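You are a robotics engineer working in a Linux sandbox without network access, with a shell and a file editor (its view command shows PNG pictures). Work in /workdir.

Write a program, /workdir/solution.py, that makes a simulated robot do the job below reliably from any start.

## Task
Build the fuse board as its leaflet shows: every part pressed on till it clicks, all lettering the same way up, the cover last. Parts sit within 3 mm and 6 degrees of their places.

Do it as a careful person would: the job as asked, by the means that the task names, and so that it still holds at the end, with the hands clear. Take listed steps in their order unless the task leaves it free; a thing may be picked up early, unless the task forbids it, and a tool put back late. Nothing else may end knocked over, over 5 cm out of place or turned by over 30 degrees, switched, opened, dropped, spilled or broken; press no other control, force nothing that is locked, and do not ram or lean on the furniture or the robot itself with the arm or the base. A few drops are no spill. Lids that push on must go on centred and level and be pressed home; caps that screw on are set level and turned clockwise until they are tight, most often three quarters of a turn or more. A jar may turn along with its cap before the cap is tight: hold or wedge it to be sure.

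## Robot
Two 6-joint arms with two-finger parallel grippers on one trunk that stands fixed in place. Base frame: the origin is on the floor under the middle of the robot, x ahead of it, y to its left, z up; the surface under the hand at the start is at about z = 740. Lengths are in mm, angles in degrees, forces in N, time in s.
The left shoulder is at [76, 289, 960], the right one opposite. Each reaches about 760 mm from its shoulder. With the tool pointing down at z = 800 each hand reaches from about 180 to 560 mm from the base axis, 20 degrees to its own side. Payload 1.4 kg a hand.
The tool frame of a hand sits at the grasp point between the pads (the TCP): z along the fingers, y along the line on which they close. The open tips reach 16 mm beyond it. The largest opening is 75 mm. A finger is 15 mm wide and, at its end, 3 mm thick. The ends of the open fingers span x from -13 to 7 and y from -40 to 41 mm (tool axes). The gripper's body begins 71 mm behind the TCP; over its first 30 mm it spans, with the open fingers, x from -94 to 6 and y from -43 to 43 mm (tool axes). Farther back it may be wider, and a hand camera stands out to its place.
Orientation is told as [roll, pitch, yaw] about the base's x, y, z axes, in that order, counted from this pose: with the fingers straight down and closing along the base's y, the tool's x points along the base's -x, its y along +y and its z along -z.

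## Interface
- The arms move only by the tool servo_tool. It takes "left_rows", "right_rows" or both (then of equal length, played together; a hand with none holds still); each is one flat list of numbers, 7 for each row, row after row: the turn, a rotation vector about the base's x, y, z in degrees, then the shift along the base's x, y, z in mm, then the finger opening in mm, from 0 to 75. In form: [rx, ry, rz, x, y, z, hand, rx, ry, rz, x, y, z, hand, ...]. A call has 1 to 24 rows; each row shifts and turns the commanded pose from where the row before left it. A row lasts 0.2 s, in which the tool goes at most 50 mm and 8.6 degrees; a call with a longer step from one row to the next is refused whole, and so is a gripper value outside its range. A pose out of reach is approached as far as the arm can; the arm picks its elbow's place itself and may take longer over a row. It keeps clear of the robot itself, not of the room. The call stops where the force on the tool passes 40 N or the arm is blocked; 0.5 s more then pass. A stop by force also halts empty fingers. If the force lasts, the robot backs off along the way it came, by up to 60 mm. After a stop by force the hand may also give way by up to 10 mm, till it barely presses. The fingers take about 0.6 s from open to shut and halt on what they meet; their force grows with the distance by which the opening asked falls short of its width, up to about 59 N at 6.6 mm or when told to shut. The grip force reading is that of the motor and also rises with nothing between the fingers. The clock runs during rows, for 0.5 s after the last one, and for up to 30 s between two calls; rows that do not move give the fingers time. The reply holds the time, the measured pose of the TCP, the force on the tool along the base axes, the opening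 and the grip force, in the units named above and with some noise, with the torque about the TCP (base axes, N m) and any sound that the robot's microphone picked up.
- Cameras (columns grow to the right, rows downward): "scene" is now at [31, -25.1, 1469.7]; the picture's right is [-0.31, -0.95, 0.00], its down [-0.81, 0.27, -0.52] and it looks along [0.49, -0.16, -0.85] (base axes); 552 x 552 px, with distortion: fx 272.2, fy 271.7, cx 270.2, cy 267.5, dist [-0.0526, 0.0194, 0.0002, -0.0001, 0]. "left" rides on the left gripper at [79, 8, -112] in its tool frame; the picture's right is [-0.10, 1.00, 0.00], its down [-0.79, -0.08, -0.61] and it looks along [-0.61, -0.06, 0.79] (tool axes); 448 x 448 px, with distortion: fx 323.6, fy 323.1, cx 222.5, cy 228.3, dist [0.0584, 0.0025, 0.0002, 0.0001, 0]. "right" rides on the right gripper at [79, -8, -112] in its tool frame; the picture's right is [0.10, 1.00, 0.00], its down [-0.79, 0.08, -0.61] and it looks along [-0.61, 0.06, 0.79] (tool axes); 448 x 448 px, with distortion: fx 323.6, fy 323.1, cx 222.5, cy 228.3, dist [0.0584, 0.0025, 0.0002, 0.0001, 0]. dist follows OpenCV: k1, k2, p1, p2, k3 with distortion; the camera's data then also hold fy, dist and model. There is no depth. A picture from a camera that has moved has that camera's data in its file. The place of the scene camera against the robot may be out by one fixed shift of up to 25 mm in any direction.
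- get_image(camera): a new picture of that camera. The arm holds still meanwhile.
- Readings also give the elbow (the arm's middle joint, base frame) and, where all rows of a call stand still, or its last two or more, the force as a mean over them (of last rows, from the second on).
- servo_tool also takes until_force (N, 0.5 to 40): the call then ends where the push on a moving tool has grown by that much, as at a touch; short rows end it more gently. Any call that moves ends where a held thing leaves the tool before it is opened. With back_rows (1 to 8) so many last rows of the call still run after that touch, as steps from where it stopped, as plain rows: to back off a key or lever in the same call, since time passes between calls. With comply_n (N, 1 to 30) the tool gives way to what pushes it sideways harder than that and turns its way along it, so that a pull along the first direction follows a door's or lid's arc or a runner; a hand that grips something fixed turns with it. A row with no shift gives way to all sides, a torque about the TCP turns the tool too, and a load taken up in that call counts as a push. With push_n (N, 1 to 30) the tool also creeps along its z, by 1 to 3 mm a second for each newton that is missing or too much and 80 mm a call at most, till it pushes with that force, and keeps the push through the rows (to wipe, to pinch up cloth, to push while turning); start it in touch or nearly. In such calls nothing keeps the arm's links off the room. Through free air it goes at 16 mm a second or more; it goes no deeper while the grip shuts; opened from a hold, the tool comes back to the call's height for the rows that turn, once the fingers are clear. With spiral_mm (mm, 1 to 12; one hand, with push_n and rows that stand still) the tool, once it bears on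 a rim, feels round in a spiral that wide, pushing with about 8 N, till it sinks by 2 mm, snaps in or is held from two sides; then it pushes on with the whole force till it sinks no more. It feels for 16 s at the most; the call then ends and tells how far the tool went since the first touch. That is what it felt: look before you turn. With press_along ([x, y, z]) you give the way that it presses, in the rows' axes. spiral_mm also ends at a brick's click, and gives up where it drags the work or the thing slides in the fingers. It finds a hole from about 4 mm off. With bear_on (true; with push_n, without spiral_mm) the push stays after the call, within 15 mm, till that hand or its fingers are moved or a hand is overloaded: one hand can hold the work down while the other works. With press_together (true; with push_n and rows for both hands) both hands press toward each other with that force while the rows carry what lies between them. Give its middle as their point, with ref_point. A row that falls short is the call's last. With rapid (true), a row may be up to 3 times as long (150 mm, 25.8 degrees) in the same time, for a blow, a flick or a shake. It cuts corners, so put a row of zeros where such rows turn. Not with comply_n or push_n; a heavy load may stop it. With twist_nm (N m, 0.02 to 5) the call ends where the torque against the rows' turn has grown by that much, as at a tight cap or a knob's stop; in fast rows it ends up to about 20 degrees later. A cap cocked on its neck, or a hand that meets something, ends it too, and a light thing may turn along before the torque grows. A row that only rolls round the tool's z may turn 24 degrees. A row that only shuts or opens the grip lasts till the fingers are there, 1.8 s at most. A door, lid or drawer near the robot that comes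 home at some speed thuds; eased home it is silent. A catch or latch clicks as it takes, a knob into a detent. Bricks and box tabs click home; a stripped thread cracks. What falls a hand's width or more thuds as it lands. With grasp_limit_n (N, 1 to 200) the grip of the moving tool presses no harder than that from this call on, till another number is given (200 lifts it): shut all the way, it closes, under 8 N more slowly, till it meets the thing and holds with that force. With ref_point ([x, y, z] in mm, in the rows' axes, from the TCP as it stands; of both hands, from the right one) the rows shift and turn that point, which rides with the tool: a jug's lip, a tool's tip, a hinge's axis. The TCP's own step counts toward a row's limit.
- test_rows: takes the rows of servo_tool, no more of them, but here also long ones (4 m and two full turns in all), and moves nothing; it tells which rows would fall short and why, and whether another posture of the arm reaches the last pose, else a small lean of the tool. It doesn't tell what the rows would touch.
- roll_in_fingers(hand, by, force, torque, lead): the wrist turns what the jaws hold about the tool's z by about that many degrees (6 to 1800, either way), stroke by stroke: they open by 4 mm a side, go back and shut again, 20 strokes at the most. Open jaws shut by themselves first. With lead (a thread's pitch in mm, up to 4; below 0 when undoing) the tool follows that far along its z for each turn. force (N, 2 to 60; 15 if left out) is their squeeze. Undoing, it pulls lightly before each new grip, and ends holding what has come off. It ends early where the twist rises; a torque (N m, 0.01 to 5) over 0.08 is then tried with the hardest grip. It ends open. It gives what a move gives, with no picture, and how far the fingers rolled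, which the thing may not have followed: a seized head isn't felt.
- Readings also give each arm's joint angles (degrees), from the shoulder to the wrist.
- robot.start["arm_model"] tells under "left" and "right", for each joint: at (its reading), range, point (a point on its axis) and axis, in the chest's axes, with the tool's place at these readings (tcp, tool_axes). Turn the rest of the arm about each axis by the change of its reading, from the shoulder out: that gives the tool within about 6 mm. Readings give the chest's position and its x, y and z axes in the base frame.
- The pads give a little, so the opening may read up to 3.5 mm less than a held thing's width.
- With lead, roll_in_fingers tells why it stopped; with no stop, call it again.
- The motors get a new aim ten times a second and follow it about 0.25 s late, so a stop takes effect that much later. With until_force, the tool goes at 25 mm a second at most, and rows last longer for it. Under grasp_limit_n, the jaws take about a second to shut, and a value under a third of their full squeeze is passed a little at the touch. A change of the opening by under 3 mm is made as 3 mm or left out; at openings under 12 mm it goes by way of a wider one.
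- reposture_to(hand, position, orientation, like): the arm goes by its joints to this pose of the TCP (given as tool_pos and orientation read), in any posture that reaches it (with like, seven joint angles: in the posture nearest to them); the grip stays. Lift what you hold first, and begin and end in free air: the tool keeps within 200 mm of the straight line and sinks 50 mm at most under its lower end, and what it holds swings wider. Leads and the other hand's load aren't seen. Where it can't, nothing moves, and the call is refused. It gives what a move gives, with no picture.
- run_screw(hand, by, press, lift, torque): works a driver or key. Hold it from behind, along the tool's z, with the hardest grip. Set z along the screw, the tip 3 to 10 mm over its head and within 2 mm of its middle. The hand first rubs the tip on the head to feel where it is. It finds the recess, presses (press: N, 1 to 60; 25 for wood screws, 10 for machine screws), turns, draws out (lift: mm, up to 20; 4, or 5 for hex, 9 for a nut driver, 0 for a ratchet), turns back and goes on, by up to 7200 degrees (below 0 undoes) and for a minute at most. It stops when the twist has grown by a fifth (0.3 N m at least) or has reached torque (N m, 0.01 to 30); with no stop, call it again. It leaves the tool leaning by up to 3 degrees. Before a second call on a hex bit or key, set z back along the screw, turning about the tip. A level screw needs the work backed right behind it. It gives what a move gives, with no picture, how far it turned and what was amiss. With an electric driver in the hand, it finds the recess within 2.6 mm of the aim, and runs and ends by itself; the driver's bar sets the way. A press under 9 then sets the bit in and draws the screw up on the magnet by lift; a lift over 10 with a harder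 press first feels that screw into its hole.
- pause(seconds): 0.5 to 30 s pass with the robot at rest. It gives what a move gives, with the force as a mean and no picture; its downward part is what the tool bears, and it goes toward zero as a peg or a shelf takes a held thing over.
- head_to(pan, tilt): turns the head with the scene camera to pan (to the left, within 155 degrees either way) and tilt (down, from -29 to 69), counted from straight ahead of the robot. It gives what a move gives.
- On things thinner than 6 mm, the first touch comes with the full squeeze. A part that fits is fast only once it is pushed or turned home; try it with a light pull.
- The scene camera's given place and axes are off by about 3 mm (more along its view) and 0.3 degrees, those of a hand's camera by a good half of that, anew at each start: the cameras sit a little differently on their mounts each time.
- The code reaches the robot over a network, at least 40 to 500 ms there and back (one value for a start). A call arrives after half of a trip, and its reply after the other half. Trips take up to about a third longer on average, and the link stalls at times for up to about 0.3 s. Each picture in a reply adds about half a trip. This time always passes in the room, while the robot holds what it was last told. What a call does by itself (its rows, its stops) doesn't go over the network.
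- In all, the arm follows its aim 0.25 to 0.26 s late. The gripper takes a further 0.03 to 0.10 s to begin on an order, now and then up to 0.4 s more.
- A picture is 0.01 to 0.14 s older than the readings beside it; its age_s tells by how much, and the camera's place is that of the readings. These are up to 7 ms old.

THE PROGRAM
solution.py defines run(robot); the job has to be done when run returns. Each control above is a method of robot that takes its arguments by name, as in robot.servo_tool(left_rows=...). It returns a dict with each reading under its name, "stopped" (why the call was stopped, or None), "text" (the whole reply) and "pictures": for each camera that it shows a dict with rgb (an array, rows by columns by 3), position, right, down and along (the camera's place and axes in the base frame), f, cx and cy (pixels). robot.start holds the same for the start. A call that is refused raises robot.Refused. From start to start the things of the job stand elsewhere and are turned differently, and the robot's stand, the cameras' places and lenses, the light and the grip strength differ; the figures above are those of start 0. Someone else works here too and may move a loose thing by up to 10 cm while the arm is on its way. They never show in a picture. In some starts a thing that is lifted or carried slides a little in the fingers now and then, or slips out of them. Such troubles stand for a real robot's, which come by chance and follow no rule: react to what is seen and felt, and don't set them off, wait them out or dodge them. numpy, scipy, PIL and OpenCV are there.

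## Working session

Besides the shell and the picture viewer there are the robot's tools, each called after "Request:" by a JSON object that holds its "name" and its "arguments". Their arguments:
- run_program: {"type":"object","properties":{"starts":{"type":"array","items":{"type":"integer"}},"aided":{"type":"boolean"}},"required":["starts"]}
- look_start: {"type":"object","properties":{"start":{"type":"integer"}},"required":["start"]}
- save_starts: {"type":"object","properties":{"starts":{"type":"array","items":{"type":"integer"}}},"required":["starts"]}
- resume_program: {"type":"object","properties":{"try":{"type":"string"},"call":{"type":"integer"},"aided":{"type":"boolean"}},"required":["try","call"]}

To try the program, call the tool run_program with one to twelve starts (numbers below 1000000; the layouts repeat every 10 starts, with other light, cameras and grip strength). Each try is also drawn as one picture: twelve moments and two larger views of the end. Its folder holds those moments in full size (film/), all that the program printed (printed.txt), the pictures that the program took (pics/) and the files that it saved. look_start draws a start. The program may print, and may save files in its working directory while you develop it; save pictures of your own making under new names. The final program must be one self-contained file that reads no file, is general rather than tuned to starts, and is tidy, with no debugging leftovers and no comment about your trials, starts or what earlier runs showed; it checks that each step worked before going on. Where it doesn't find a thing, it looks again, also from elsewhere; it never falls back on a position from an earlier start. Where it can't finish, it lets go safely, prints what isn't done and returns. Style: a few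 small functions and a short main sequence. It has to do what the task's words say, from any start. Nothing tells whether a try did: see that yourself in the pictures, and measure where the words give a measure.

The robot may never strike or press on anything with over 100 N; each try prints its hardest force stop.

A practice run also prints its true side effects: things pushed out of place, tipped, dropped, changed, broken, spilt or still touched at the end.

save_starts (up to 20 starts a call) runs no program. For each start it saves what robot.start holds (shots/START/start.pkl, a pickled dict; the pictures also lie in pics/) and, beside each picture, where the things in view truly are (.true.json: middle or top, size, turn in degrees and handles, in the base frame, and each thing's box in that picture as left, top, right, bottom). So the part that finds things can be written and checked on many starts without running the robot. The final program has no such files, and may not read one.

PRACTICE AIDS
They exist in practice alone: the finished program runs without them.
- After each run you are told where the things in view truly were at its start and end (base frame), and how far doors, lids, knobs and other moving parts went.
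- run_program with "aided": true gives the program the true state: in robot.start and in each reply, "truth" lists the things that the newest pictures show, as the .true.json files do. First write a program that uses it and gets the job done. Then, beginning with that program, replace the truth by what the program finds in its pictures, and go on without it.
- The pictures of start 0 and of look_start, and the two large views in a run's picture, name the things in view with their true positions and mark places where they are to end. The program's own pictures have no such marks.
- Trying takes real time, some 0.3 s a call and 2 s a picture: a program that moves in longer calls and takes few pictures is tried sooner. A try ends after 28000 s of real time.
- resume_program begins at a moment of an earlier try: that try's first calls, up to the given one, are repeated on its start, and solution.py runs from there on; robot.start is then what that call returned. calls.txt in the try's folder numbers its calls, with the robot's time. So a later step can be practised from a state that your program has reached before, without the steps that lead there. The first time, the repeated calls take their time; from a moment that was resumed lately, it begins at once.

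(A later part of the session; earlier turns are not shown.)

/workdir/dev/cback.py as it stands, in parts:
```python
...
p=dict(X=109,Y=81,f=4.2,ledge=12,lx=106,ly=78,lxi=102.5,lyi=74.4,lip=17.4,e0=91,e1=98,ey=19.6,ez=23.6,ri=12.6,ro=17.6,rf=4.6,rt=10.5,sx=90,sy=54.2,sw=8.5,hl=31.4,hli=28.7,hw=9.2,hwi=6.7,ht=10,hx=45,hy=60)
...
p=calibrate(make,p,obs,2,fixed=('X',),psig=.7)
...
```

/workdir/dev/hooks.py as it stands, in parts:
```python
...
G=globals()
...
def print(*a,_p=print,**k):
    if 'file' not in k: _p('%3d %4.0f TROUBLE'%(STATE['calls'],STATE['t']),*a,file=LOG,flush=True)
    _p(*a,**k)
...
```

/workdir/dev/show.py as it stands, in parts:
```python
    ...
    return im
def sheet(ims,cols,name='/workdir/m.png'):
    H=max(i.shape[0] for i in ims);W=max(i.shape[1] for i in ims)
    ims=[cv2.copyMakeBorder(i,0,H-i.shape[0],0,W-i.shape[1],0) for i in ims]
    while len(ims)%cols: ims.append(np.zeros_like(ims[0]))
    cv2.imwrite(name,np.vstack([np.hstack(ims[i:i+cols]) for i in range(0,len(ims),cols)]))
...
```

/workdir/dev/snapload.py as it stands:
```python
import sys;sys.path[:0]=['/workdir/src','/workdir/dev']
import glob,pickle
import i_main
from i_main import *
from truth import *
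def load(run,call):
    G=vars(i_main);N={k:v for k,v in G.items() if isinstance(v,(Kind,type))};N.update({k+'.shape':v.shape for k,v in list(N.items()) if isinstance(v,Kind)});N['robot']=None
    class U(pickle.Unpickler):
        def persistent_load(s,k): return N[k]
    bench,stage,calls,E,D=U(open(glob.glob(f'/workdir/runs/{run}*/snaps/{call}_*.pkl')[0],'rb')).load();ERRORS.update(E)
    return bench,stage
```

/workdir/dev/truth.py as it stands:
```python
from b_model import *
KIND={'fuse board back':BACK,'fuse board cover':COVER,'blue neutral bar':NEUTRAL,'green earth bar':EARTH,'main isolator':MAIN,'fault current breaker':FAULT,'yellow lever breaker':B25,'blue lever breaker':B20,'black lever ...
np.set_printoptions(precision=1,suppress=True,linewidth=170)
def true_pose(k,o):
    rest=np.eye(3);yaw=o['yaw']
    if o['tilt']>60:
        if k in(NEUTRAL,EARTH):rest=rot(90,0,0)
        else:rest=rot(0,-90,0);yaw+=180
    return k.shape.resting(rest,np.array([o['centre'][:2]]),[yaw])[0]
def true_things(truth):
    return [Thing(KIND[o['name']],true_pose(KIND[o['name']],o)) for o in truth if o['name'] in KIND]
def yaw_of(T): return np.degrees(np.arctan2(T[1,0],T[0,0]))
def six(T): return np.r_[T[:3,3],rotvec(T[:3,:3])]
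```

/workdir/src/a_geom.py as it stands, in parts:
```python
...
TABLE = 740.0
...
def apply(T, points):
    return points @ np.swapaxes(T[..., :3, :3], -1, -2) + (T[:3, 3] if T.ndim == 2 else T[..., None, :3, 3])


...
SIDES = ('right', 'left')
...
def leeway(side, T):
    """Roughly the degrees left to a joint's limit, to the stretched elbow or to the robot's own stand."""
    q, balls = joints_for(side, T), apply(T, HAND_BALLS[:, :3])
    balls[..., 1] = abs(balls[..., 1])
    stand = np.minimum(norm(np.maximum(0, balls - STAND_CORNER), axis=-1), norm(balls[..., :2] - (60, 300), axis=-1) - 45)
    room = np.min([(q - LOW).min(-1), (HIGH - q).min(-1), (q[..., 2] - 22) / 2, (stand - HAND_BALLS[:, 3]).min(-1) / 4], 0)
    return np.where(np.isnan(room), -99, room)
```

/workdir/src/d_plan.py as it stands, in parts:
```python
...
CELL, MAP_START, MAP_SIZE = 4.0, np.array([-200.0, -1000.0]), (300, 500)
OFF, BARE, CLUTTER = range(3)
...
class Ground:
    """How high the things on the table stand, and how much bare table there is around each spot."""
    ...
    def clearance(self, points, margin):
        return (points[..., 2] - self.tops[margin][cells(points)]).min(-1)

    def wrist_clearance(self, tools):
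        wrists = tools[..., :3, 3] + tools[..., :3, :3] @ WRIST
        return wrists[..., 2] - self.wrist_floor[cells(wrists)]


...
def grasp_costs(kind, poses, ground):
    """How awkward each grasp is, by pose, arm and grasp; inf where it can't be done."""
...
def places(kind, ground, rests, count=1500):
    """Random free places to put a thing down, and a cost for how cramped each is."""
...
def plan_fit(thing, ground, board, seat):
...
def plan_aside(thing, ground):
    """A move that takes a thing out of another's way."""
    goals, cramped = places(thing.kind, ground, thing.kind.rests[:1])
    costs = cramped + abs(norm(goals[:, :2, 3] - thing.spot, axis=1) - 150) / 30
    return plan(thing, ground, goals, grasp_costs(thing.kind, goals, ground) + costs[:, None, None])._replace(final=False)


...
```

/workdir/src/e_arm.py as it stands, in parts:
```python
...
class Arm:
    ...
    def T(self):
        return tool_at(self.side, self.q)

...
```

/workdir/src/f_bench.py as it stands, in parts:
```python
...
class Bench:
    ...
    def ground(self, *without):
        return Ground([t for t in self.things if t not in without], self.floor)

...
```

```bash
cd /workdir; cat > dev/pl.py <<'E'
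from snapload import *
import cv2
def show(b,name='/workdir/m.png',marks=()):
    g=b.ground();im=np.zeros(MAP_SIZE+(3,),np.uint8);im[b.floor==BARE]=(90,140,90);im[b.floor==CLUTTER]=(0,0,200)
    th=Ground(b.things).tops[0]>TABLE;im[th]=(220,220,220);im=cv2.resize(im[70:280,70:350],None,fx=4,fy=4,interpolation=0)[::-1,::-1].copy()
    P=lambda p:(int(im.shape[1]-((p[1]-MAP_START[1])/CELL-70)*4),int(im.shape[0]-((p[0]-MAP_START[0])/CELL-70)*4))
    for t in b.things: cv2.putText(im,t.kind.name[:7],P(t.spot),0,.4,(255,0,0),1)
    for m in marks: cv2.circle(im,P(m),2,(0,255,255),-1)
    return im
def last(run): return max(int(f.split('/')[-1].split('_')[0]) for f in glob.glob(f'/workdir/runs/{run}/snaps/*'))
E
cd dev; python3 - <<'E'
from pl import *
ims=[]
for run in ('039_start31','039_start30'):
    b,_=load(run,last(run));kind,seat=b.steps[0];t=[t for t in b.things if t.kind is kind][0];g=b.ground(t)
    sp,cr=places(kind,g,kind.rests);print(len(sp));ims.append(cv2.resize(show(b,marks=sp[:,:2,3]),None,fx=.75,fy=.75))
    print(plan_fit(t,g,b.board,seat).cost)
    st=grasp_costs(kind,t.T[None],Ground())[0]
    for a,k in zip(*np.nonzero(np.isfinite(st))):
        if run[-1]=='0': G=kind.grasps[k];print(a,G.axis,G.angle,st[a,k],leeway(SIDES[a],t.T@G.T),g.wrist_clearance(t.T@G.T),g.clearance(apply(t.T,G.points),0))
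    if run[-1]=='0':
        for o in b.things:
            if o is not t and norm(o.spot-t.spot)<250: print(o.kind.name,o.spot,plan_fit(t,b.ground(t,o),b.board,seat).cost, plan_aside(o,b.ground(o)).cost)
cv2.imwrite('/workdir/m.png',np.hstack(ims))
E
```

```text
1500
inf
1500
inf
0 z 37.5 4.250000000000001 45.11896259770889 23.640948336060546 -34.900885197357525
0 z 45.0 3.653061224489796 41.29495475697172 49.2827306765829 -24.5070823671241
0 z 52.5 3.147959183673471 36.61997314512615 64.2470501100197 -23.30118554725118
0 z 60.0 2.734693877551022 31.011442885912658 84.34630409098088 -22.103823163230913
cover [ 374.  -429.5] inf 2.8393100705311993
fault current breaker [ 589.3 -359.3] inf inf
```

View /workdir/m.png

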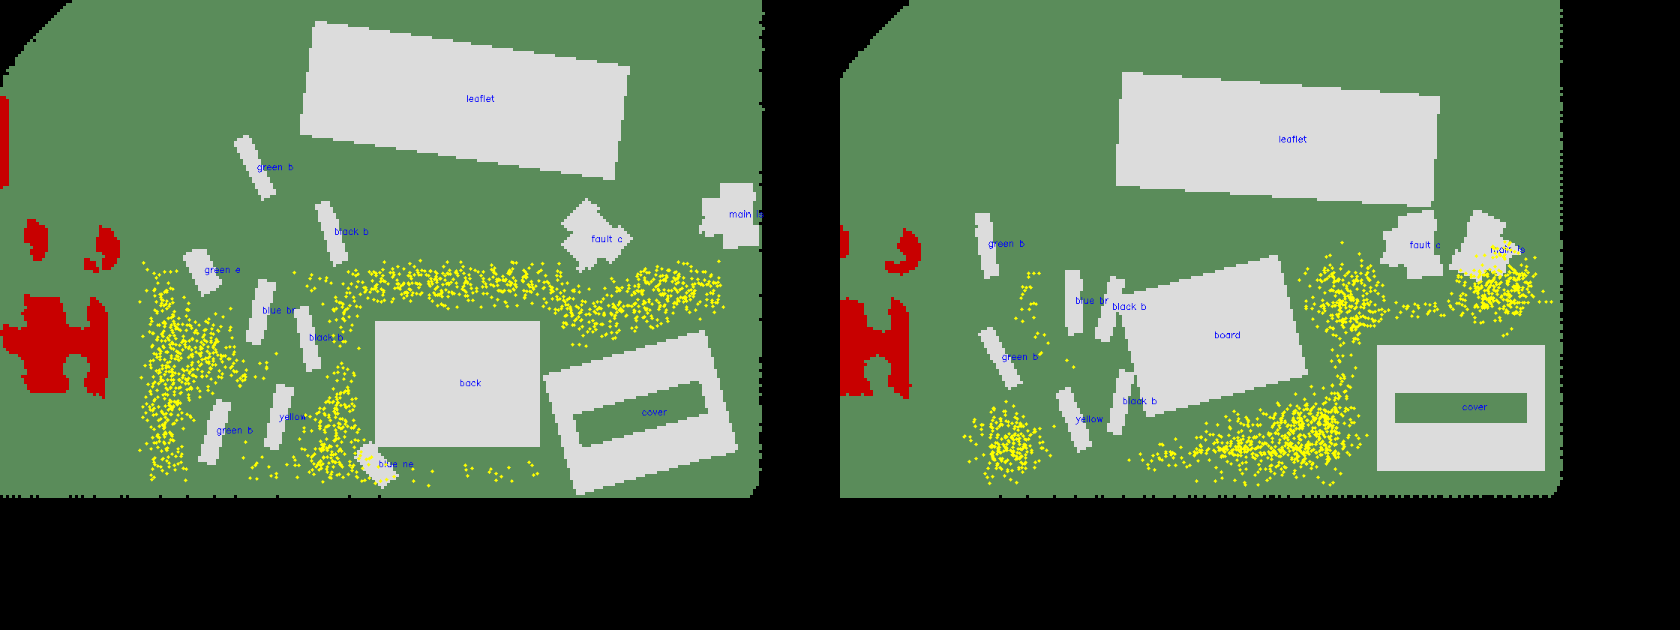

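```bash
cd /workdir; wc -l src/*.py dev/*.py; cat src/a_geom.py src/b_model.py
```

```text
   130 src/a_geom.py
   204 src/b_model.py
   200 src/c_vision.py
   113 src/d_find.py
   185 src/d_plan.py
   157 src/e_arm.py
   136 src/f_bench.py
    99 src/g_task.py
    92 src/h_fit.py
    69 src/i_main.py
    67 dev/calib.py
    30 dev/cback.py
    20 dev/cback2.py
    22 dev/cbar.py
    22 dev/gather.py
   137 dev/hooks.py
    17 dev/ins.py
    39 dev/kcal.py
    26 dev/kcal2.py
    17 dev/kcal3.py
    27 dev/kcal4.py
    18 dev/kcal5.py
    16 dev/kcal6.py
    33 dev/lagfit.py
    29 dev/lagfit2.py
     5 dev/nocover.py
    10 dev/pl.py
    17 dev/plot.py
    37 dev/rec.py
    26 dev/selfc.py
    18 dev/selfc2.py
    19 dev/selfc3.py
    39 dev/show.py
    11 dev/snapload.py
     6 dev/sub.py
    11 dev/t1.py
    20 dev/t2.py
    43 dev/tann.py
    15 dev/tback.py
    12 dev/tid.py
    16 dev/tid2.py
    15 dev/tips.py
    40 dev/tips2.py
    17 dev/trials.py
    13 dev/truth.py
    21 dev/tscene.py
     3 dev/x0.py
    18 dev/x1.py
    36 dev/x2.py
    29 dev/x3.py
    36 dev/x4.py
  2438 total
"""Builds the fuse board.

The head camera finds the things on the table. A planner chooses grasps and, where a part lies on its
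side or too far off, places to put it down on the way. Each grasp and each fit is steered by matching
a model of the thing to the hand camera's picture. A part is hooked into its place and pressed till it clicks.
"""
import itertools
from collections import Counter, namedtuple

import cv2
import numpy as np
from numpy.linalg import inv, norm
from scipy.optimize import least_squares
from scipy.spatial.transform import Rotation

TABLE = 740.0
UP = np.array([0, 0, 1.0])


class Trouble(Exception):
    """A step did not work; look again and try anew."""


# ---------------------------------------------------------------- poses (4 x 4, mm and degrees)

def rot(*vector):
    return Rotation.from_rotvec(vector, degrees=True).as_matrix()


def rotvec(R):
    return Rotation.from_matrix(R).as_rotvec(degrees=True)


def pose(place=(0, 0, 0), R=np.eye(3)):
    T = np.eye(4)
    T[:3, :3], T[:3, 3] = R, place
    return T


def apply(T, points):
    return points @ np.swapaxes(T[..., :3, :3], -1, -2) + (T[:3, 3] if T.ndim == 2 else T[..., None, :3, 3])


def unit(v):
    return v / np.maximum(norm(v, axis=-1, keepdims=True), 1e-9)


def raised(T, height):
    return pose((0, 0, height)) @ T


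def backed(tool, way):
    return tool @ pose((0, 0, -way))


def nudged(T, change, about):
    """T shifted by change[:3] and turned by change[3:] about a point."""
    R = rot(*change[3:])
    return pose(about - R @ about + change[:3], R) @ T


def apart(A, B):
    return norm(B[:3, 3] - A[:3, 3]), norm(rotvec(B[:3, :3] @ A[:3, :3].T))


def between(A, B, share):
    turn = rotvec(B[:3, :3] @ A[:3, :3].T)
    return pose(A[:3, 3] + share * (B[:3, 3] - A[:3, 3]), rot(*share * turn) @ A[:3, :3])


# ---------------------------------------------------------------- the arms' kinematics

SIDES = ('right', 'left')
DOWN = np.diag([-1.0, 1, -1])
SHOULDER = {'left': np.array([60, 300, 960.0]), 'right': np.array([60, -300, 960.0])}
SENSE = {'left': np.array([-1, 1, 1, 1, -1, -1]), 'right': np.ones(6)}
ZERO = np.array([0, 0, 90, 90, 90, 0])
LOW, HIGH = np.array([-148, -88, 2, -88, 2, -118]), np.array([173, 118, 175, 88, 178, 118])
AXES = np.array([(0, 0, 1), (0, 1, 0), (0, 1, 0), (0, 1, 0), (-1, 0, 0), (0, 0, -1)])
LINKS = [(0, 0, 0), (20, 0, 0), (0, 0, 264), (245, 0, 60), (0, 0, -74), (0, 0, 0)]
STAND_CORNER = (162, 440, 853)
HAND_BALLS = np.array([(85, 0, -120, 21), (-44, 0, -170, 45), (-44, 0, -87, 54), (-73, 47, -61, 27), (-73, -47, -61, 27),
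                       (-13, 24, -37, 45), (-13, -24, -37, 45)], float)
WRIST = np.array([-44, 0, -166.3])

# How far each arm's joints (6 angles) and shoulder (a shift) truly stand from their readings; learnt on the job.
NO_ERROR = np.zeros(9)
ERRORS = {'left': NO_ERROR, 'right': NO_ERROR}


def chain(side, q, error=None):
    """The frames of the six joints and of the tool."""
    error = ERRORS[side] if error is None else error
    turns = Rotation.from_rotvec(AXES * ((q + error[:6] - ZERO) * SENSE[side])[:, None], degrees=True).as_matrix()
    frames = [pose(SHOULDER[side] + error[6:])]
    for link, turn in zip(LINKS, turns):
        frames.append(frames[-1] @ pose(link, turn))
    return frames[1:] + [frames[-1] @ pose(-DOWN @ WRIST, DOWN)]


def tool_at(side, q, error=None):
    return chain(side, q, error)[-1]


def joints_for(side, T, error=None):
    """Joint angles for tool poses; nan where they are out of reach."""
    R, error = T[..., :3, :3], ERRORS[side] if error is None else error
    x, y, z = np.moveaxis(T[..., :3, 3] + R @ WRIST - SHOULDER[side] - error[6:], -1, 0)
    swing = np.arctan2(y, x)
    c, s, M = np.cos(swing)[..., None], np.sin(swing)[..., None], R @ DOWN
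    out, across = c * M[..., 0, :] + s * M[..., 1, :], c * M[..., 1, :] - s * M[..., 0, :]
    pitch = np.arctan2(out[..., 2], M[..., 2, 2])
    r, z = np.hypot(x, y) - 20 + 74 * np.sin(pitch), z + 74 * np.cos(pitch)
    upper, fore = 264, np.hypot(245, 60)
    bend = (r * r + z * z - upper ** 2 - fore ** 2) / (2 * upper * fore)
    bend = np.arccos(np.where(abs(bend) <= 1, bend, np.nan))
    shoulder = np.arctan2(r, z) - np.arctan2(fore * np.sin(bend), upper + fore * np.cos(bend))
    elbow = bend - np.arctan2(245, 60)
    angles = [swing, shoulder, elbow, pitch - shoulder - elbow,
              np.arcsin(np.clip(across[..., 2], -1, 1)), -np.arctan2(across[..., 0], across[..., 1])]
    return ZERO + SENSE[side] * np.degrees(np.stack(angles, -1)) - error[:6]


def leeway(side, T):
    """Roughly the degrees left to a joint's limit, to the stretched elbow or to the robot's own stand."""
    q, balls = joints_for(side, T), apply(T, HAND_BALLS[:, :3])
    balls[..., 1] = abs(balls[..., 1])
    stand = np.minimum(norm(np.maximum(0, balls - STAND_CORNER), axis=-1), norm(balls[..., :2] - (60, 300), axis=-1) - 45)
    room = np.min([(q - LOW).min(-1), (HIGH - q).min(-1), (q[..., 2] - 22) / 2, (stand - HAND_BALLS[:, 3]).min(-1) / 4], 0)
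    return np.where(np.isnan(room), -99, room)
from a_geom import *
# ---------------------------------------------------------------- models of the things and of the hand

# Log brightness, greenness and warmth, counted from the table's.
COLOURS = dict(table=(0, 0, 0), white=(.4, -.095, 0), back=(-.05, -.11, -.035), rail=(0, -.07, .06),
               black=(-.9, -.1, -.01), grey=(-.25, -.1, -.03), yellow=(0, .22, .5), blue=(-.35, -.14, -.4),
               green=(-.3, .38, -.05), red=(-.45, -.45, .4), brass=(-.1, .1, .38))
NAMES, TINTS = list(COLOURS), np.array(list(COLOURS.values()))
CORNERS = np.array(list(itertools.product((0, 1), repeat=3)))


def box(x, y, z, colour, mirror=''):
    """Boxes from three ranges (a number n stands for -n to n), with their mirror images."""
    spans = np.array([(-s, s) if np.isscalar(s) else s for s in (x, y, z)], float)
    signs = itertools.product(*[(1, -1) if a in mirror else (1,) for a in 'xyz'])
    return [(np.sort(spans * np.array(s)[:, None]), colour) for s in signs]


def shifted(boxes, by):
    return [(spans + np.array(by)[:, None], colour) for spans, colour in boxes]


def spread(low, high, step):
    counts = np.maximum(1, np.round((high - low) / step)).astype(int)
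    ticks = [a + (b - a) * (np.arange(n) + .5) / n for a, b, n in zip(low, high, counts)]
    return np.stack(np.meshgrid(*ticks), -1).reshape(-1, len(low))


def edge_points(low, high, step):
    """Points on a box's edges: each with the edge's direction and the way out of the box."""
    for along, corner in itertools.product(range(3), CORNERS):
        if corner[along] == 0 and high[along] - low[along] >= 4 and (corner | (high - low > .3)).all():
            way, start = np.eye(3)[along], np.where(corner, high, low)
            for p in spread(start + way, start + way * (high[along] - low[along] - 1), step):
                yield p, way, (2 * corner - 1) * (1 - way)


class Shape:
    """A thing's form and colours, made of boxes."""

    def __init__(self, boxes, step):
        self.boxes = boxes
        self.low, self.high = np.array([b[0] for b in boxes]).transpose(2, 0, 1)
        self.colour = np.array([NAMES.index(b[1]) for b in boxes])
        self.bounds = np.array([self.low.min(0), self.high.max(0)])
        self.mid, self.size = self.bounds.mean(0), norm(np.ptp(self.bounds, axis=0))
        self.corners = np.where(CORNERS, self.high[:, None], self.low[:, None])
        edges = np.array([e for lo, hi in zip(self.low, self.high) for e in edge_points(lo, hi, step)])
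        self.points, self.ways, _ = edges[~self.holds(edges[:, 0], -.3)].transpose(1, 0, 2)
        self.rim = np.array([e[0] for e in edge_points(*self.bounds, 20)] + list(np.where(CORNERS, *self.bounds)))

    def holds(self, points, grown=0.0):
        points = points[..., None, :]
        return ((points > self.low - grown) & (points < self.high + grown)).all(-1).any(-1)

    def cast(self, T, rays, shrunk=0.0):
        """Distance, colour and normal where rays from the origin meet the shape at T."""
        eye, ways = inv(T)[:3, 3], rays @ T[:3, :3]
        rate = (1 / np.where(abs(ways) < 1e-9, 1e-9, ways)).T.astype(np.float32)[:, :, None]
        a, b = ((side - eye).T.astype(np.float32)[:, None] * rate for side in (self.low + shrunk, self.high - shrunk))
        near = np.minimum(a, b)
        far = near.max(0)
        far[(far > np.maximum(a, b).min(0)) | (far < 0)] = np.inf
        ray, first = np.arange(len(rays)), far.argmin(1)
        face = near[:, ray, first].argmax(0)
        return far[ray, first], self.colour[first], T[:3, :3].T[face] * -np.sign(rate[face, ray])

    def resting(self, rest, spots, yaws):
        """Poses with the face that `rest` turns down on the table and the middle over the spots."""
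        T = np.tile(np.eye(4), (len(spots), 1, 1))
        T[:, :3, :3] = Rotation.from_rotvec(np.outer(yaws, (0, 0, 1)), degrees=True).as_matrix() @ rest
        T[:, :2, 3] = spots - T[:, :2, :3] @ self.mid
        T[:, 2, 3] = TABLE - (self.corners @ rest[2]).min()
        return T

    def settled(self, T):
        """The resting pose nearest to T."""
        up = np.round(T[2, :3] / abs(T[2, :3]).max() * .51)
        rest = Rotation.align_vectors([(0, 0, 1), (1, 0, 0)], [up, np.roll(up, 1)])[0].as_matrix()
        return self.resting(rest, apply(T, self.mid)[None, :2], [rotvec(T[:3, :3] @ rest.T)[2]])[0]


def back_boxes():
    holder = box(31.4, (6.6, 9.4), (4, 9.6), 'back', 'y') + box((28.7, 31.4), 9.4, (4, 9.6), 'back', 'x')
    lines = [b for x in (-54, -18, 0, 18, 36, 54, 72) for b in shifted(box(.6, (4.4, 8.5), .05, 'grey', 'y'), (x, -54.1, 4.15))]
    return (box(109, 81, (0, 4), 'back') + box((104, 109), 81, (0, 12), 'back', 'x') + box(109, (76, 81), (0, 12), 'back', 'y')
            + box((102.5, 106), 77.2, (4, 17.3), 'back', 'x') + box(106, (74.4, 77.2), (4, 17.3), 'back', 'y')
            + box((91, 98), 19.4, (4, 23.6), 'back', 'x') + box(91, 12.7, (4, 4.3), 'rail')
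            + box(91, (12.7, 17.6), (4, 10.5), 'rail', 'y') + box(89.8, (-62.6, -45.6), (4, 4.1), 'white') + lines
            + shifted(holder, (-45, 60, 0)) + shifted(holder, (45, 60, 0)))


def module_boxes(width, colour):
    x = width / 2
    return (box(x, 41, (5, 44), 'white') + box(x, (18, 41), (0, 5), 'white', 'y') + box(x, 22.5, (44, 66), 'white')
            + box(x - 2.7, (-15.5, -3.6), (66, 69), colour) + box(x - 3, (-17.6, -12.7), (69, 76), colour)
            + box(x - 2, (14.2, 20.2), (66, 66.2), colour))


def bar_boxes(colour):
    screws = [b for x in (4.2, 12.7, 21.1) for b in box((x - 2.6, x + 2.6), 2.6, (28, 28.4), 'rail', 'x')]
    return box(28, 6, (0, 20), colour) + box(25.9, 3.5, (20, 28), 'brass') + screws


def cover_boxes():
    return (box(109, (23.2, 81), (44.5, 47), 'white', 'y') + box((90.4, 109), 81, (44.5, 47), 'white', 'x')
            + box(109, (78.5, 81), (0, 47), 'white', 'y') + box((106.5, 109), 81, (0, 47), 'white', 'x')
            + box(29.2, (50.5, 55.6), (47, 63), 'grey', 'y') + box((99.6, 104.6), 21.3, (47, 63), 'grey', 'x'))


def leaflet_boxes():
    return [b for k in range(10) for b in box(210, (30 * k, 30 * k + 30), (0, 3), 'white')]


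# A finger's sections from tip to root: z, x from, x to, thickness (tool axes).
FINGER = [(17, -6, 6, 3), (11, -10, 6, 4), (5, -14, 7, 5), (-8, -22, 7, 7), (-26, -36, 7, 13), (-46, -52, 7, 21),
          (-66, -66, 7, 30)]
# The corners of a fingertip's outline as its hand's camera sees it: x, thickness, z.
TIP = np.array([(7, 11.2, -24), (7, 5.5, -6), (6, 2.9, 15.5), (6, 0, 15.5), (-3.1, 0, 16), (-8.2, 0, 12), (-23.5, 0, -8),
                (-34.1, 0, -26)])
CAMERA = np.array([79, 0, -112])
BODY = np.vstack([np.stack(np.meshgrid(*ticks), -1).reshape(-1, 3) for ticks in (
    [(-94, 6), range(-45, 46, 18), (-71,)], [(-74, -54, -34, -14), (-45, 45), (-71,)], [(-94, -44, 6), (-45, 0, 45), (-101,)],
    [(-84, -4), (-36, 0, 36), (-135,)], [(70, 88), (-18, 0, 18), (-107,)])])


def finger_points(opening):
    """The corners of the fingers' sections: finger, section, corner, xyz."""
    return np.array([[[(x, k * (opening / 2 + y), z) for x in (x0, x1) for y in (0, thick)]
                      for z, x0, x1, thick in FINGER] for k in (-1, 1)], float)


def hand_points(opening):
    return np.vstack([finger_points(opening).reshape(-1, 3), BODY])


class Grasp:
    """A tool pose in a thing's frame, with the fingertips at `centre`."""

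    def __init__(self, shape, hold, angle, flip):
        centre, axis, self.width, self.cost = hold
        self.axis, self.angle = axis, angle
        R = {'x': rot(0, 0, 90), 'y': np.eye(3), 'z': rot(-90, 0, 0)}[axis] @ rot(0, angle, 0) @ rot(0, 0, flip) @ DOWN
        way, tips = R[:, 2], apply(pose(centre, R), np.array([(-6, 0, 6), (6, 0, 6)]))
        beyond = (tips - np.where(way > 0, shape.bounds[1] - 2, shape.bounds[0] + 2)) / np.where(abs(way) > .48, way, np.inf)
        self.T = backed(pose(centre, R), 11 + max(0, beyond.max()))
        self.opening = min(75, self.width + 16)
        self.points = apply(self.T, hand_points(self.opening))
        self.clear = not shape.holds(self.points, 1).any()


class Kind:
    """A sort of thing: its shape, its weight, the faces it may rest on and the ways to hold it."""

    def __init__(self, name, boxes, step, weight=0, rests=((0, 0, 0),), holds=(), yaws=range(0, 360, 15)):
        self.name, self.shape, self.weight, self.yaws = name, Shape(boxes, step), weight, yaws
        self.rests = [rot(*r) for r in rests]
        every = [Grasp(self.shape, h, a, f) for h in holds for a in np.arange(-150, 151, 7.5) for f in (0, 180)]
        self.grasps = [g for g in every if g.clear]
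        self.dislike = np.zeros((len(SIDES), len(self.grasps)))

    def shun(self, side, grasp):
        """Makes a grasp that failed, and its like, dearer."""
        self.dislike[SIDES.index(side)] += [1.5 * (apart(other.T, grasp.T)[1] < 20) for other in self.grasps]


def module(name, width, colour):
    holds = [((width / 9, 0, 57), 'y', 45, 0), ((5, 0, 60), 'y', 45, 1), ((0, 0, 54), 'x', width, .6), ((0, 33, 22), 'z', 44, 2), ((0, -33, 22), 'z', 44, 2),
             ((0, 28, 32), 'x', width, 1.5), ((0, -28, 32), 'x', width, 1.5)]
    return Kind(name, module_boxes(width, colour), 2, width / 18, [(0, 0, 0), (0, -90, 0), (0, 90, 0)], holds)


def bar(name, colour):
    holds = [((0, 0, 15), 'x', 56, 0), ((0, 0, 18.5), 'x', 56, 1), ((0, 0, 15), 'y', 12, 0), ((0, 0, 14.2), 'z', 28.4, 1)]
    return Kind(name, bar_boxes(colour), 1.5, .5, [(0, 0, 0), (90, 0, 0)], holds)


BACK = Kind('back', back_boxes(), 4, 2.5, holds=[((0, 0, 11.6), 'y', 35, 0)])
COVER = Kind('cover', cover_boxes(), 4, 1.5, holds=[((0, y, 56), 'y', 5, 0) for y in (-53, 53)], yaws=range(0, 180, 10))
LEAFLET = Kind('leaflet', leaflet_boxes(), 12, rests=[(61, 0, 0)], yaws=range(-130, -49, 10))
NEUTRAL, EARTH = bar('blue neutral bar', 'blue'), bar('green earth bar', 'green')
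MAIN, FAULT = module('main isolator', 35.6, 'red'), module('fault current breaker', 35.6, 'grey')
B25, B20, B16, B6 = (module(c + ' breaker', 17.6, c) for c in ('yellow', 'blue', 'black', 'green'))

BARS, BREAKERS = (NEUTRAL, EARTH), (B25, B20, B16, B6)
SMALL = (MAIN, FAULT, *BREAKERS, *BARS)

# The leaflet's steps: each part and its place in the back's frame (x along the rail, y toward the holders).
STEPS = [(NEUTRAL, (-45, 60, 4)), (EARTH, (45, 60, 4)), (MAIN, (-72, 0, 5.3)), (FAULT, (-36, 0, 5.3)),
         (B25, (-9, 0, 5.3)), (B20, (9, 0, 5.3)), (B16, (27, 0, 5.3)), (B16, (45, 0, 5.3)),
         (B6, (63, 0, 5.3)), (B6, (81, 0, 5.3)), (COVER, (0, 0, 12))]


class Thing:
    def __init__(self, kind, T):
        self.kind, self.shape, self.T = kind, kind.shape, T

    @property
    def middle(self):
        return apply(self.T, self.shape.mid)

    @property
    def spot(self):
        return self.middle[:2]
```

```bash
cd /workdir; cat src/c_vision.py src/d_find.py
```

```text
from b_model import *
# ---------------------------------------------------------------- pictures and fitting a shape to their edges

CONTRAST = np.array([1, 3, 1.5], np.float32)
MOUNT_SHIFTS = spread(np.full(3, -6.25), np.full(3, 6.25), .5)


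class View:
    """An undistorted picture as log brightness, greenness and warmth."""

    def __init__(self, picture):
        self.focal = np.array([picture['f'], picture.get('fy', picture['f'])])
        self.centre, self.size = np.array([picture['cx'], picture['cy']]), np.array(picture['rgb'].shape[1::-1])
        lens = np.vstack([np.column_stack([np.diag(self.focal), self.centre]), (0, 0, 1)])
        source, _ = cv2.initUndistortRectifyMap(lens, np.array(picture.get('dist', np.zeros(5)), float), None, lens,
                                                tuple(self.size), cv2.CV_32FC2)
        rgb = cv2.remap(np.array(picture['rgb']), source, None, cv2.INTER_CUBIC, borderMode=cv2.BORDER_REPLICATE)
        r, g, b = cv2.split(np.log(np.float32(rgb) + 10))
        self.tints = cv2.merge([.3 * r + .5 * g + .2 * b, g - (r + b) / 2, (r - b) / 2])
        u, _, v = np.linalg.svd(np.column_stack([picture['right'], picture['down'], picture['along']]))
        self.T, self.slopes = pose(picture['position'], u @ v), {}
        self.free = ((source > 6) & (source < self.size - 7)).all(-1)

    def hide_hand(self, tool, opening):
        hand = np.zeros(self.free.shape, np.uint8)
        hand[325:] = 1
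        for finger in self.project(tool, finger_points(opening)):
            for sections in zip(finger, finger[1:]):
                cv2.fillConvexPoly(hand, cv2.convexHull(np.int32(np.vstack(sections).round())), 1)
        self.free, self.slopes = self.free & (cv2.dilate(hand, np.ones((7, 7))) == 0), {}

    def pixels(self, points):
        return points[..., :2] / np.maximum(points[..., 2:], 1) * self.focal + self.centre

    def project(self, T, points):
        return self.pixels(apply(inv(self.T) @ T, points))

    def rays(self, pixels):
        return unit(np.concatenate([(pixels - self.centre) / self.focal, np.ones(pixels.shape[:-1] + (1,))], -1))

    def spots(self, pixels, height):
        """Where the rays of pixels meet a level."""
        rays = self.rays(pixels) @ self.T[:3, :3].T
        return self.T[:2, 3] + rays[..., :2] * (height - self.T[2, 3]) / rays[..., 2:]

    def at(self, image, pixels):
        index = np.clip(pixels.round(), 0, self.size - 1).astype(int)
        return image[index[..., 1], index[..., 0]]

    def gradient(self, blur):
        if blur not in self.slopes:
            smooth = np.dstack([cv2.GaussianBlur(self.tints[..., 0], (0, 0), blur),
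                                cv2.GaussianBlur(self.tints[..., 1:], (0, 0), max(blur, 1.2))]) * CONTRAST
            self.slopes[blur] = [cv2.Sobel(smooth, -1, *d, scale=max(blur, 1) / 8) * self.free[..., None]
                                 for d in ((1, 0), (0, 1))]
        return self.slopes[blur]


def mount_votes(view, tool, opening):
    """For each shift of a hand's camera, how well the fingertips' outlines then lie on edges from dark to light."""
    corners = np.array([(TIP + (0, opening / 2, 0)) * (1, k, 1) for k in (-1, 1)])
    corners[0] = corners[0, ::-1]
    points = np.linspace(corners[:, :-1], corners[:, 1:], 9)
    normals = unit(np.diff(view.project(tool, points), axis=0)[::2]).reshape(-1, 2)[:, ::-1] * (-1, 1)
    pixels = np.float32(view.project(tool, points[1::2].reshape(-1, 3) - MOUNT_SHIFTS[:, None]))
    gx, gy = (cv2.remap(g[..., 0], pixels, None, cv2.INTER_LINEAR) for g in view.gradient(.8))
    return np.sqrt((gx * normals[:, 0] + gy * normals[:, 1]).clip(0) + .01).mean(1)


def colour_steps(view, scene, pixels, normals):
    """The change of tint that the shapes should show across pixels, and whether its sign of brightness is sure."""
    rays = view.rays(np.vstack([pixels + .9 * normals, pixels - .9 * normals]))
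    depth, colour, facing = np.full(len(rays), 1e4), np.zeros(len(rays), int), np.tile(view.T[2, :3], (len(rays), 1))
    for shape, T in scene:
        hit = shape.cast(T, rays)
        nearer = hit[0] < depth
        depth[nearer], colour[nearer], facing[nearer] = (h[nearer] for h in hit)
    lit = TINTS[colour] - np.outer(1 - np.clip(facing @ view.T[2, :3], 0, 1), (.6, 0, 0))
    step, gap, turn, outline = (np.subtract(*np.split(a, 2)) for a in (lit * CONTRAST, depth, facing, np.sign(colour)))
    bend = (abs(turn).sum(1) > .5) | (abs(gap) > 4)
    sure = (abs(step[:, 0]) > .4) & (outline == 0)
    step[:, 0] = np.where(sure, step[:, 0], np.where(outline, .4, .3 * bend + abs(step[:, 0])))
    return step, sure


def thinned(index, most):
    return index if len(index) <= most else index[np.linspace(0, len(index) - 1, most).astype(int)]


def ranked(fits):
    return sorted(fits, key=lambda fit: -fit[0])


def bell(steps, width):
    return np.exp(-.5 * (steps / width) ** 2)


class Guess:
    """A pose, and how far it may be off along and about the axes of a frame."""

    def __init__(self, T, frame, doubt):
        self.T, self.frame, self.certainty = T, frame, np.array(doubt, float) ** -2

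    def moved(self, change):
        return self.frame @ pose(change[:3], rot(*change[3:])) @ inv(self.frame) @ self.T

    def surprise(self, change):
        return change ** 2 @ self.certainty * .004


class Edges:
    """The points on a shape's edges that a view should show, and the search for them in the picture."""

    def __init__(self, view, shape, T, others=(), most=600):
        scene = [(s, inv(view.T) @ U) for s, U in [(shape, T), *others]]
        points, ways = apply(scene[0][1], shape.points), shape.ways @ scene[0][1][:3, :3].T
        shown = thinned(np.flatnonzero((points[:, 2] > 30) & view.at(view.free, view.pixels(points))), 5 * most)
        for s, U in scene:
            shown = shown[s.cast(U, unit(points[shown]), .05)[0] > norm(points[shown], axis=1) - .6]
        pixels = view.pixels(points[shown])
        normals = unit(view.pixels(points[shown] + ways[shown]) - pixels)[:, ::-1] * (-1, 1)
        step, sure = colour_steps(view, scene, pixels, normals)
        kept = thinned(np.flatnonzero(norm(step, axis=1) > .15), most)
        self.view, self.points, self.sure = view, shape.points[shown[kept]], sure[kept]
        self.normals, self.step = np.float32(normals[kept]), np.float32(unit(step[kept]))
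        # Edges that crowd together, or that run the way of many others, count for less.
        gaps, alike = np.float32(pixels[kept] - pixels[kept, None]), abs(self.normals @ self.normals.T) ** 8
        crowd = (alike * bell(norm(gaps, axis=-1), 5) * bell(np.einsum('ijk,ik->ij', gaps, self.normals), 1.5)).sum(1)
        weight = np.minimum(norm(step[kept], axis=1), .6 + .5 * norm(step[kept, 1:], axis=1)) * 4 / crowd
        self.vote = weight / np.sqrt(alike @ weight + 5)
        self.vote /= self.vote.sum() + 1

    def place(self, guess, change):
        """The points' pixels under a change of pose, and how fast each part of the change moves them across."""
        pixels, *varied = (self.view.project(guess.moved(change + d), self.points) for d in .01 * np.eye(7, 6, -1))
        return pixels, ((np.array(varied) - pixels) * self.normals).sum(-1) / .01

    def answer(self, pixels, blur):
        """How well, and how strongly, the picture shows each edge at the pixels tried for it."""
        gx, gy = (cv2.remap(g, np.float32(pixels), None, cv2.INTER_LINEAR) for g in self.view.gradient(blur))
        across = gx * self.normals[:, :1, None] + gy * self.normals[:, 1:, None]
        across[~self.sure, :, 0] = abs(across[~self.sure, :, 0])
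        strength = np.einsum('ijk,ik->ij', across, self.step)
        return strength / np.sqrt(np.einsum('ijk,ijk->ij', gx, gx) + np.einsum('ijk,ijk->ij', gy, gy) + .0012), strength

    def peaks(self, pixels, reach):
        """Steps across the edges, and the votes of the picture's edges that lie at them."""
        steps = np.arange(-reach, reach + .1, .5)
        likeness, strength = self.answer(pixels[:, None] + steps[:, None] * self.normals[:, None], .8)
        peak = strength >= cv2.dilate(strength, np.ones((1, 5)))
        return steps, peak * likeness ** 2 * np.sqrt(np.clip(strength / .1, 0, 1.5)) * self.vote[:, None]

    def score(self, T):
        steps, votes = self.peaks(self.view.project(T, self.points), 3)
        return (votes @ bell(steps, .8)).sum()

    def slides(self, guess, span):
        """The likeliest changes of pose, found by sliding the edges over the picture by up to `span` pixels."""
        (pixels, rates), ticks = self.place(guess, np.zeros(6)), np.arange(-span, span + 1, 2.0)
        grid = np.stack(np.meshgrid(ticks, ticks), -1)
        scores = (self.vote @ self.answer(pixels[:, None] + grid.reshape(-1, 2), 2)[0]).reshape(len(ticks), -1)
        tops = scores >= cv2.dilate(scores, np.ones((5, 5)))
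        solver = inv(rates @ rates.T + len(pixels) * np.diag(guess.certainty)) @ rates @ self.normals
        return [solver @ slide for slide in grid[tops][np.argsort(-scores[tops])[:3]]]

    def anneal(self, guess, change, reach):
        """The change of pose near the given one that gets the most votes, by a search from coarse to fine."""
        pixels, rates = self.place(guess, change)
        steps, votes = self.peaks(pixels, 2 * reach)
        rng, tries, rows = np.random.default_rng(0), np.zeros((1, 6)), np.arange(len(votes)) * len(steps)
        for blur in np.geomspace(reach / 2, .6, 8):
            scatter = inv(rates @ rates.T / len(votes) * 4 / blur ** 2 + np.diag(guess.certainty))
            tries = np.vstack([tries, rng.choice(tries, 1200) + rng.multivariate_normal(np.zeros(6), scatter, 1200)])
            soft = votes @ bell(steps - steps[:, None], max(.8, .6 * blur))
            columns = np.clip(2 * (tries @ rates - steps[0]) + .5, 0, len(steps) - 1).astype(int)
            tries = tries[np.argsort(guess.surprise(change + tries) - soft.take(rows + columns).sum(1))[:40]]
        return change + tries[0]

    def refine(self, guess, change):
        """The change of pose after pulling the edges onto the nearest ones in the picture."""
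        pixels, rates = self.place(guess, change)
        (steps, votes), more = self.peaks(pixels, 4), np.zeros(6)
        for blur in (1.2, 1, .8, .7, .7, .7):
            pull = 200 * votes * bell(steps - (more @ rates)[:, None], blur)
            more = np.linalg.solve(rates * pull.sum(1) @ rates.T + np.diag(guess.certainty),
                                   rates @ pull @ steps - guess.certainty * change)
        return change + more


def match(view, shape, guess, span, others=()):
    """The score (about 0.6 if good, under 0.25 if not) and pose of the best fit within `span` pixels of the guess."""
    first, fits = Edges(view, shape, guess.T, others, 250), [(0, guess.T)]
    if len(first.points) >= 12:
        for start in first.slides(guess, span) if span > 10 else [np.zeros(6)]:
            change = first.anneal(guess, start, min(span, 10))
            edges = Edges(view, shape, guess.moved(change), others, 500)
            if len(edges.points) >= 12:
                change = edges.refine(guess, edges.anneal(guess, change, 4))
                fits.append((edges.score(guess.moved(change)) - guess.surprise(change), guess.moved(change)))
    return ranked(fits)[0]
from c_vision import *
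# ---------------------------------------------------------------- finding things by their colours

MIDDLE = np.array([400, -170])
MARKER = Shape(box(25, 25, 25, 'white'), 30)


class Paint:
    """For each colour, how much more each pixel of a view looks like it than like the bare table."""

    def __init__(self, view):
        tints = cv2.GaussianBlur(view.tints, (0, 0), .6)
        light, green, warm = cv2.split(tints)
        plain = tints[view.free & (light > 3.8) & (abs(green - .1) < .04) & (abs(warm) < .2)]
        if len(plain) < 1000:
            raise Trouble('the table is not in view')
        tints -= np.float32([np.percentile(plain[:, 0], 75), *np.median(plain[:, 1:], 0)])
        maps = []
        for tint in np.float32(TINTS):
            darker, hue = tint[0] - tints[..., 0], tint[1:]
            share = np.clip(tints[..., 1:] @ hue / (hue @ hue + 1e-6), .55, 1.3)
            off = (tints[..., 1:] - share[..., None] * hue) / (np.float32((.025, .06)) + .1 * norm(hue))
            maps.append(bell(norm(off, axis=-1), 1) * bell(np.maximum(darker / 1.1, -darker / max(.35, 2 * norm(hue))), 1))
        self.view, self.table = view, maps[0] > .25
        self.maps = (np.array(maps) - maps[0]) * view.free
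        self.maps[0] = (np.minimum(3 * maps[0], 1.5) - .5) * view.free
        self.taken, self.shaded = np.zeros(self.table.shape, np.uint8), tints[..., 0] < -.9
        self.lit = np.uint8((maps[0] > .6) & (tints[..., 0] > -.4))

    def top(self):
        """The pixels within the table's outline."""
        lit = np.argwhere(cv2.morphologyEx(self.lit, cv2.MORPH_OPEN, np.ones((5, 5))))[:, ::-1]
        spots = self.view.spots(lit, TABLE)
        near = norm(spots - MIDDLE, axis=1) < 700
        near &= spots[:, 0] > np.percentile(spots[near, 0], 2) - 10
        return cv2.fillConvexPoly(np.zeros_like(self.lit), cv2.convexHull(np.int32(lit[near])), 1)

    def claim(self, shape, T):
        """Takes the pixels of a thing that is known out of the search."""
        for corners in self.view.project(T, shape.corners):
            cv2.fillConvexPoly(self.taken, cv2.convexHull(np.int32(corners.round())), 1)
        self.maps[:, self.taken > 0] = 0

    def slide(self, shape, T, span, fine, evenness=.4):
        """The best score and pose of a shape that is shifted over the table by up to `span`."""
        view = self.view
        outline = view.project(T, shape.rim)
        low, high = outline.min(0), outline.max(0)
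        pitch = max(1, np.sqrt(np.prod(high - low)) / fine)
        ring = 1 + fine // 14
        grid = np.stack(np.meshgrid(*(np.arange(a - ring * pitch, b + ring * pitch, pitch) for a, b in zip(low, high))), -1)
        depth, colour, _ = shape.cast(inv(view.T) @ T, view.rays(grid.reshape(-1, 2)))
        inside = np.isfinite(depth)
        around = cv2.dilate(np.uint8(inside).reshape(grid.shape[:2]), np.ones((2 * ring + 1,) * 2)).ravel() > inside
        colour, used = colour * inside, inside | around
        weight = np.where(inside, (np.bincount(colour)[colour] + 8.0) ** -evenness, 0)
        weight = (.7 * weight / (weight.sum() + 1e-9) + .3 * around / (around.sum() + 1))[used]
        middle, ticks = apply(T, shape.mid), np.linspace(-span, span, 2 * int(np.ceil(span * fine / shape.size)) + 1)
        shifts = np.stack(np.meshgrid(ticks, ticks, [0]), -1).reshape(-1, 3)
        slides = view.project(pose(middle), shifts) - view.project(pose(), middle)
        places = np.int32(grid.reshape(-1, 2)[used].round())[:, None] + np.int32(slides.round())
        columns, rows = (np.clip(places[..., k], 0, view.size[k] - 1) for k in (0, 1))
        scores = weight @ self.maps.take((colour[used, None] * view.size[1] + rows) * view.size[0] + columns)
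        return scores.max(), pose(shifts[scores.argmax()]) @ T

    def search(self, kind, spot, span):
        """Scores and poses of a kind near a spot: for each face it may rest on and each yaw that does well."""
        found, spots = [], np.tile(spot, (len(kind.yaws), 1))
        for rest in kind.rests:
            tries = [self.slide(kind.shape, T, span, 14) for T in kind.shape.resting(rest, spots, kind.yaws)]
            scores = np.array([score for score, _ in tries])
            tops = np.flatnonzero((scores >= np.roll(scores, 1)) & (scores >= np.roll(scores, -1)))
            found += [tries[k] for k in tops[np.argsort(-scores[tops])[:2]]]
        return found

    def polish(self, shape, T):
        middle = apply(T, shape.mid)
        turned = (nudged(T, np.r_[0, 0, 0, 0, 0, turn], middle) for turn in (-8, -4, 0, 4, 8))
        return ranked(self.slide(shape, U, shape.size / 12, 30) for U in turned)[0]


def find(paint, kind):
    """The score and pose of a big thing in the head camera's picture."""
    spots = spread(np.array([170, -640]), np.array([850, 330]), 150)
    found = [fit for spot in spots for fit in paint.search(kind, spot, 80)]
    found = [paint.polish(kind.shape, T) for _, T in ranked(found)[:6]]
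    return paint.polish(kind.shape, ranked(found)[0][1])


def blobs(paint):
    """Spots on the table where the head camera's picture shows something small, the likeliest first."""
    loose = np.float32(~paint.table & (paint.taken == 0)) * paint.top()
    likely = cv2.GaussianBlur(paint.maps[1:].max(0) * loose, (0, 0), 3) - cv2.GaussianBlur(loose, (0, 0), 16)
    rows, columns = np.nonzero((likely >= cv2.dilate(likely, np.ones((9, 9)))) & (likely > .12))
    spots = paint.view.spots(np.column_stack([columns, rows]), TABLE + 25)
    outside = np.maximum(norm(spots - MIDDLE, axis=1) - 480, spots[:, 1] - 200).clip(0)
    return [spot for _, spot in ranked(zip(likely[rows, columns] - outside / 200, spots)) if norm(spot - MIDDLE) < 600]


def judge(paint, kind, guess, span):
    """The score by edges and colours, the pose and the kind of a thing near a guess."""
    edges, T = match(paint.view, kind.shape, guess, span)
    fallen = kind in BREAKERS and T[2, 2] < .5
    return (edges + paint.slide(kind.shape, T, 0, 80, .85)[0]) / 2 - .08 * fallen, T, kind


def identify(paint, kinds, spot, span, known=()):
    """The score, pose and kind of the thing that a hand's camera shows near a spot, other than the known ones."""
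    found = [(*paint.polish(kind.shape, T), kind) for kind in kinds for _, T in ranked(paint.search(kind, spot, span))[:3]]
    found = ranked(fit for fit in found if all(norm(Thing(fit[2], fit[1]).spot - other.spot) > 22 for other in known))
    fits = [judge(paint, kind, Guess(T, pose(apply(T, kind.shape.mid)), (10, 10, 7, 2.5, 2.5, 4)), 8)
            for rough, T, kind in found if rough > found[0][0] - .2]
    return ranked(fits + [(0, None, None)])[0]
```

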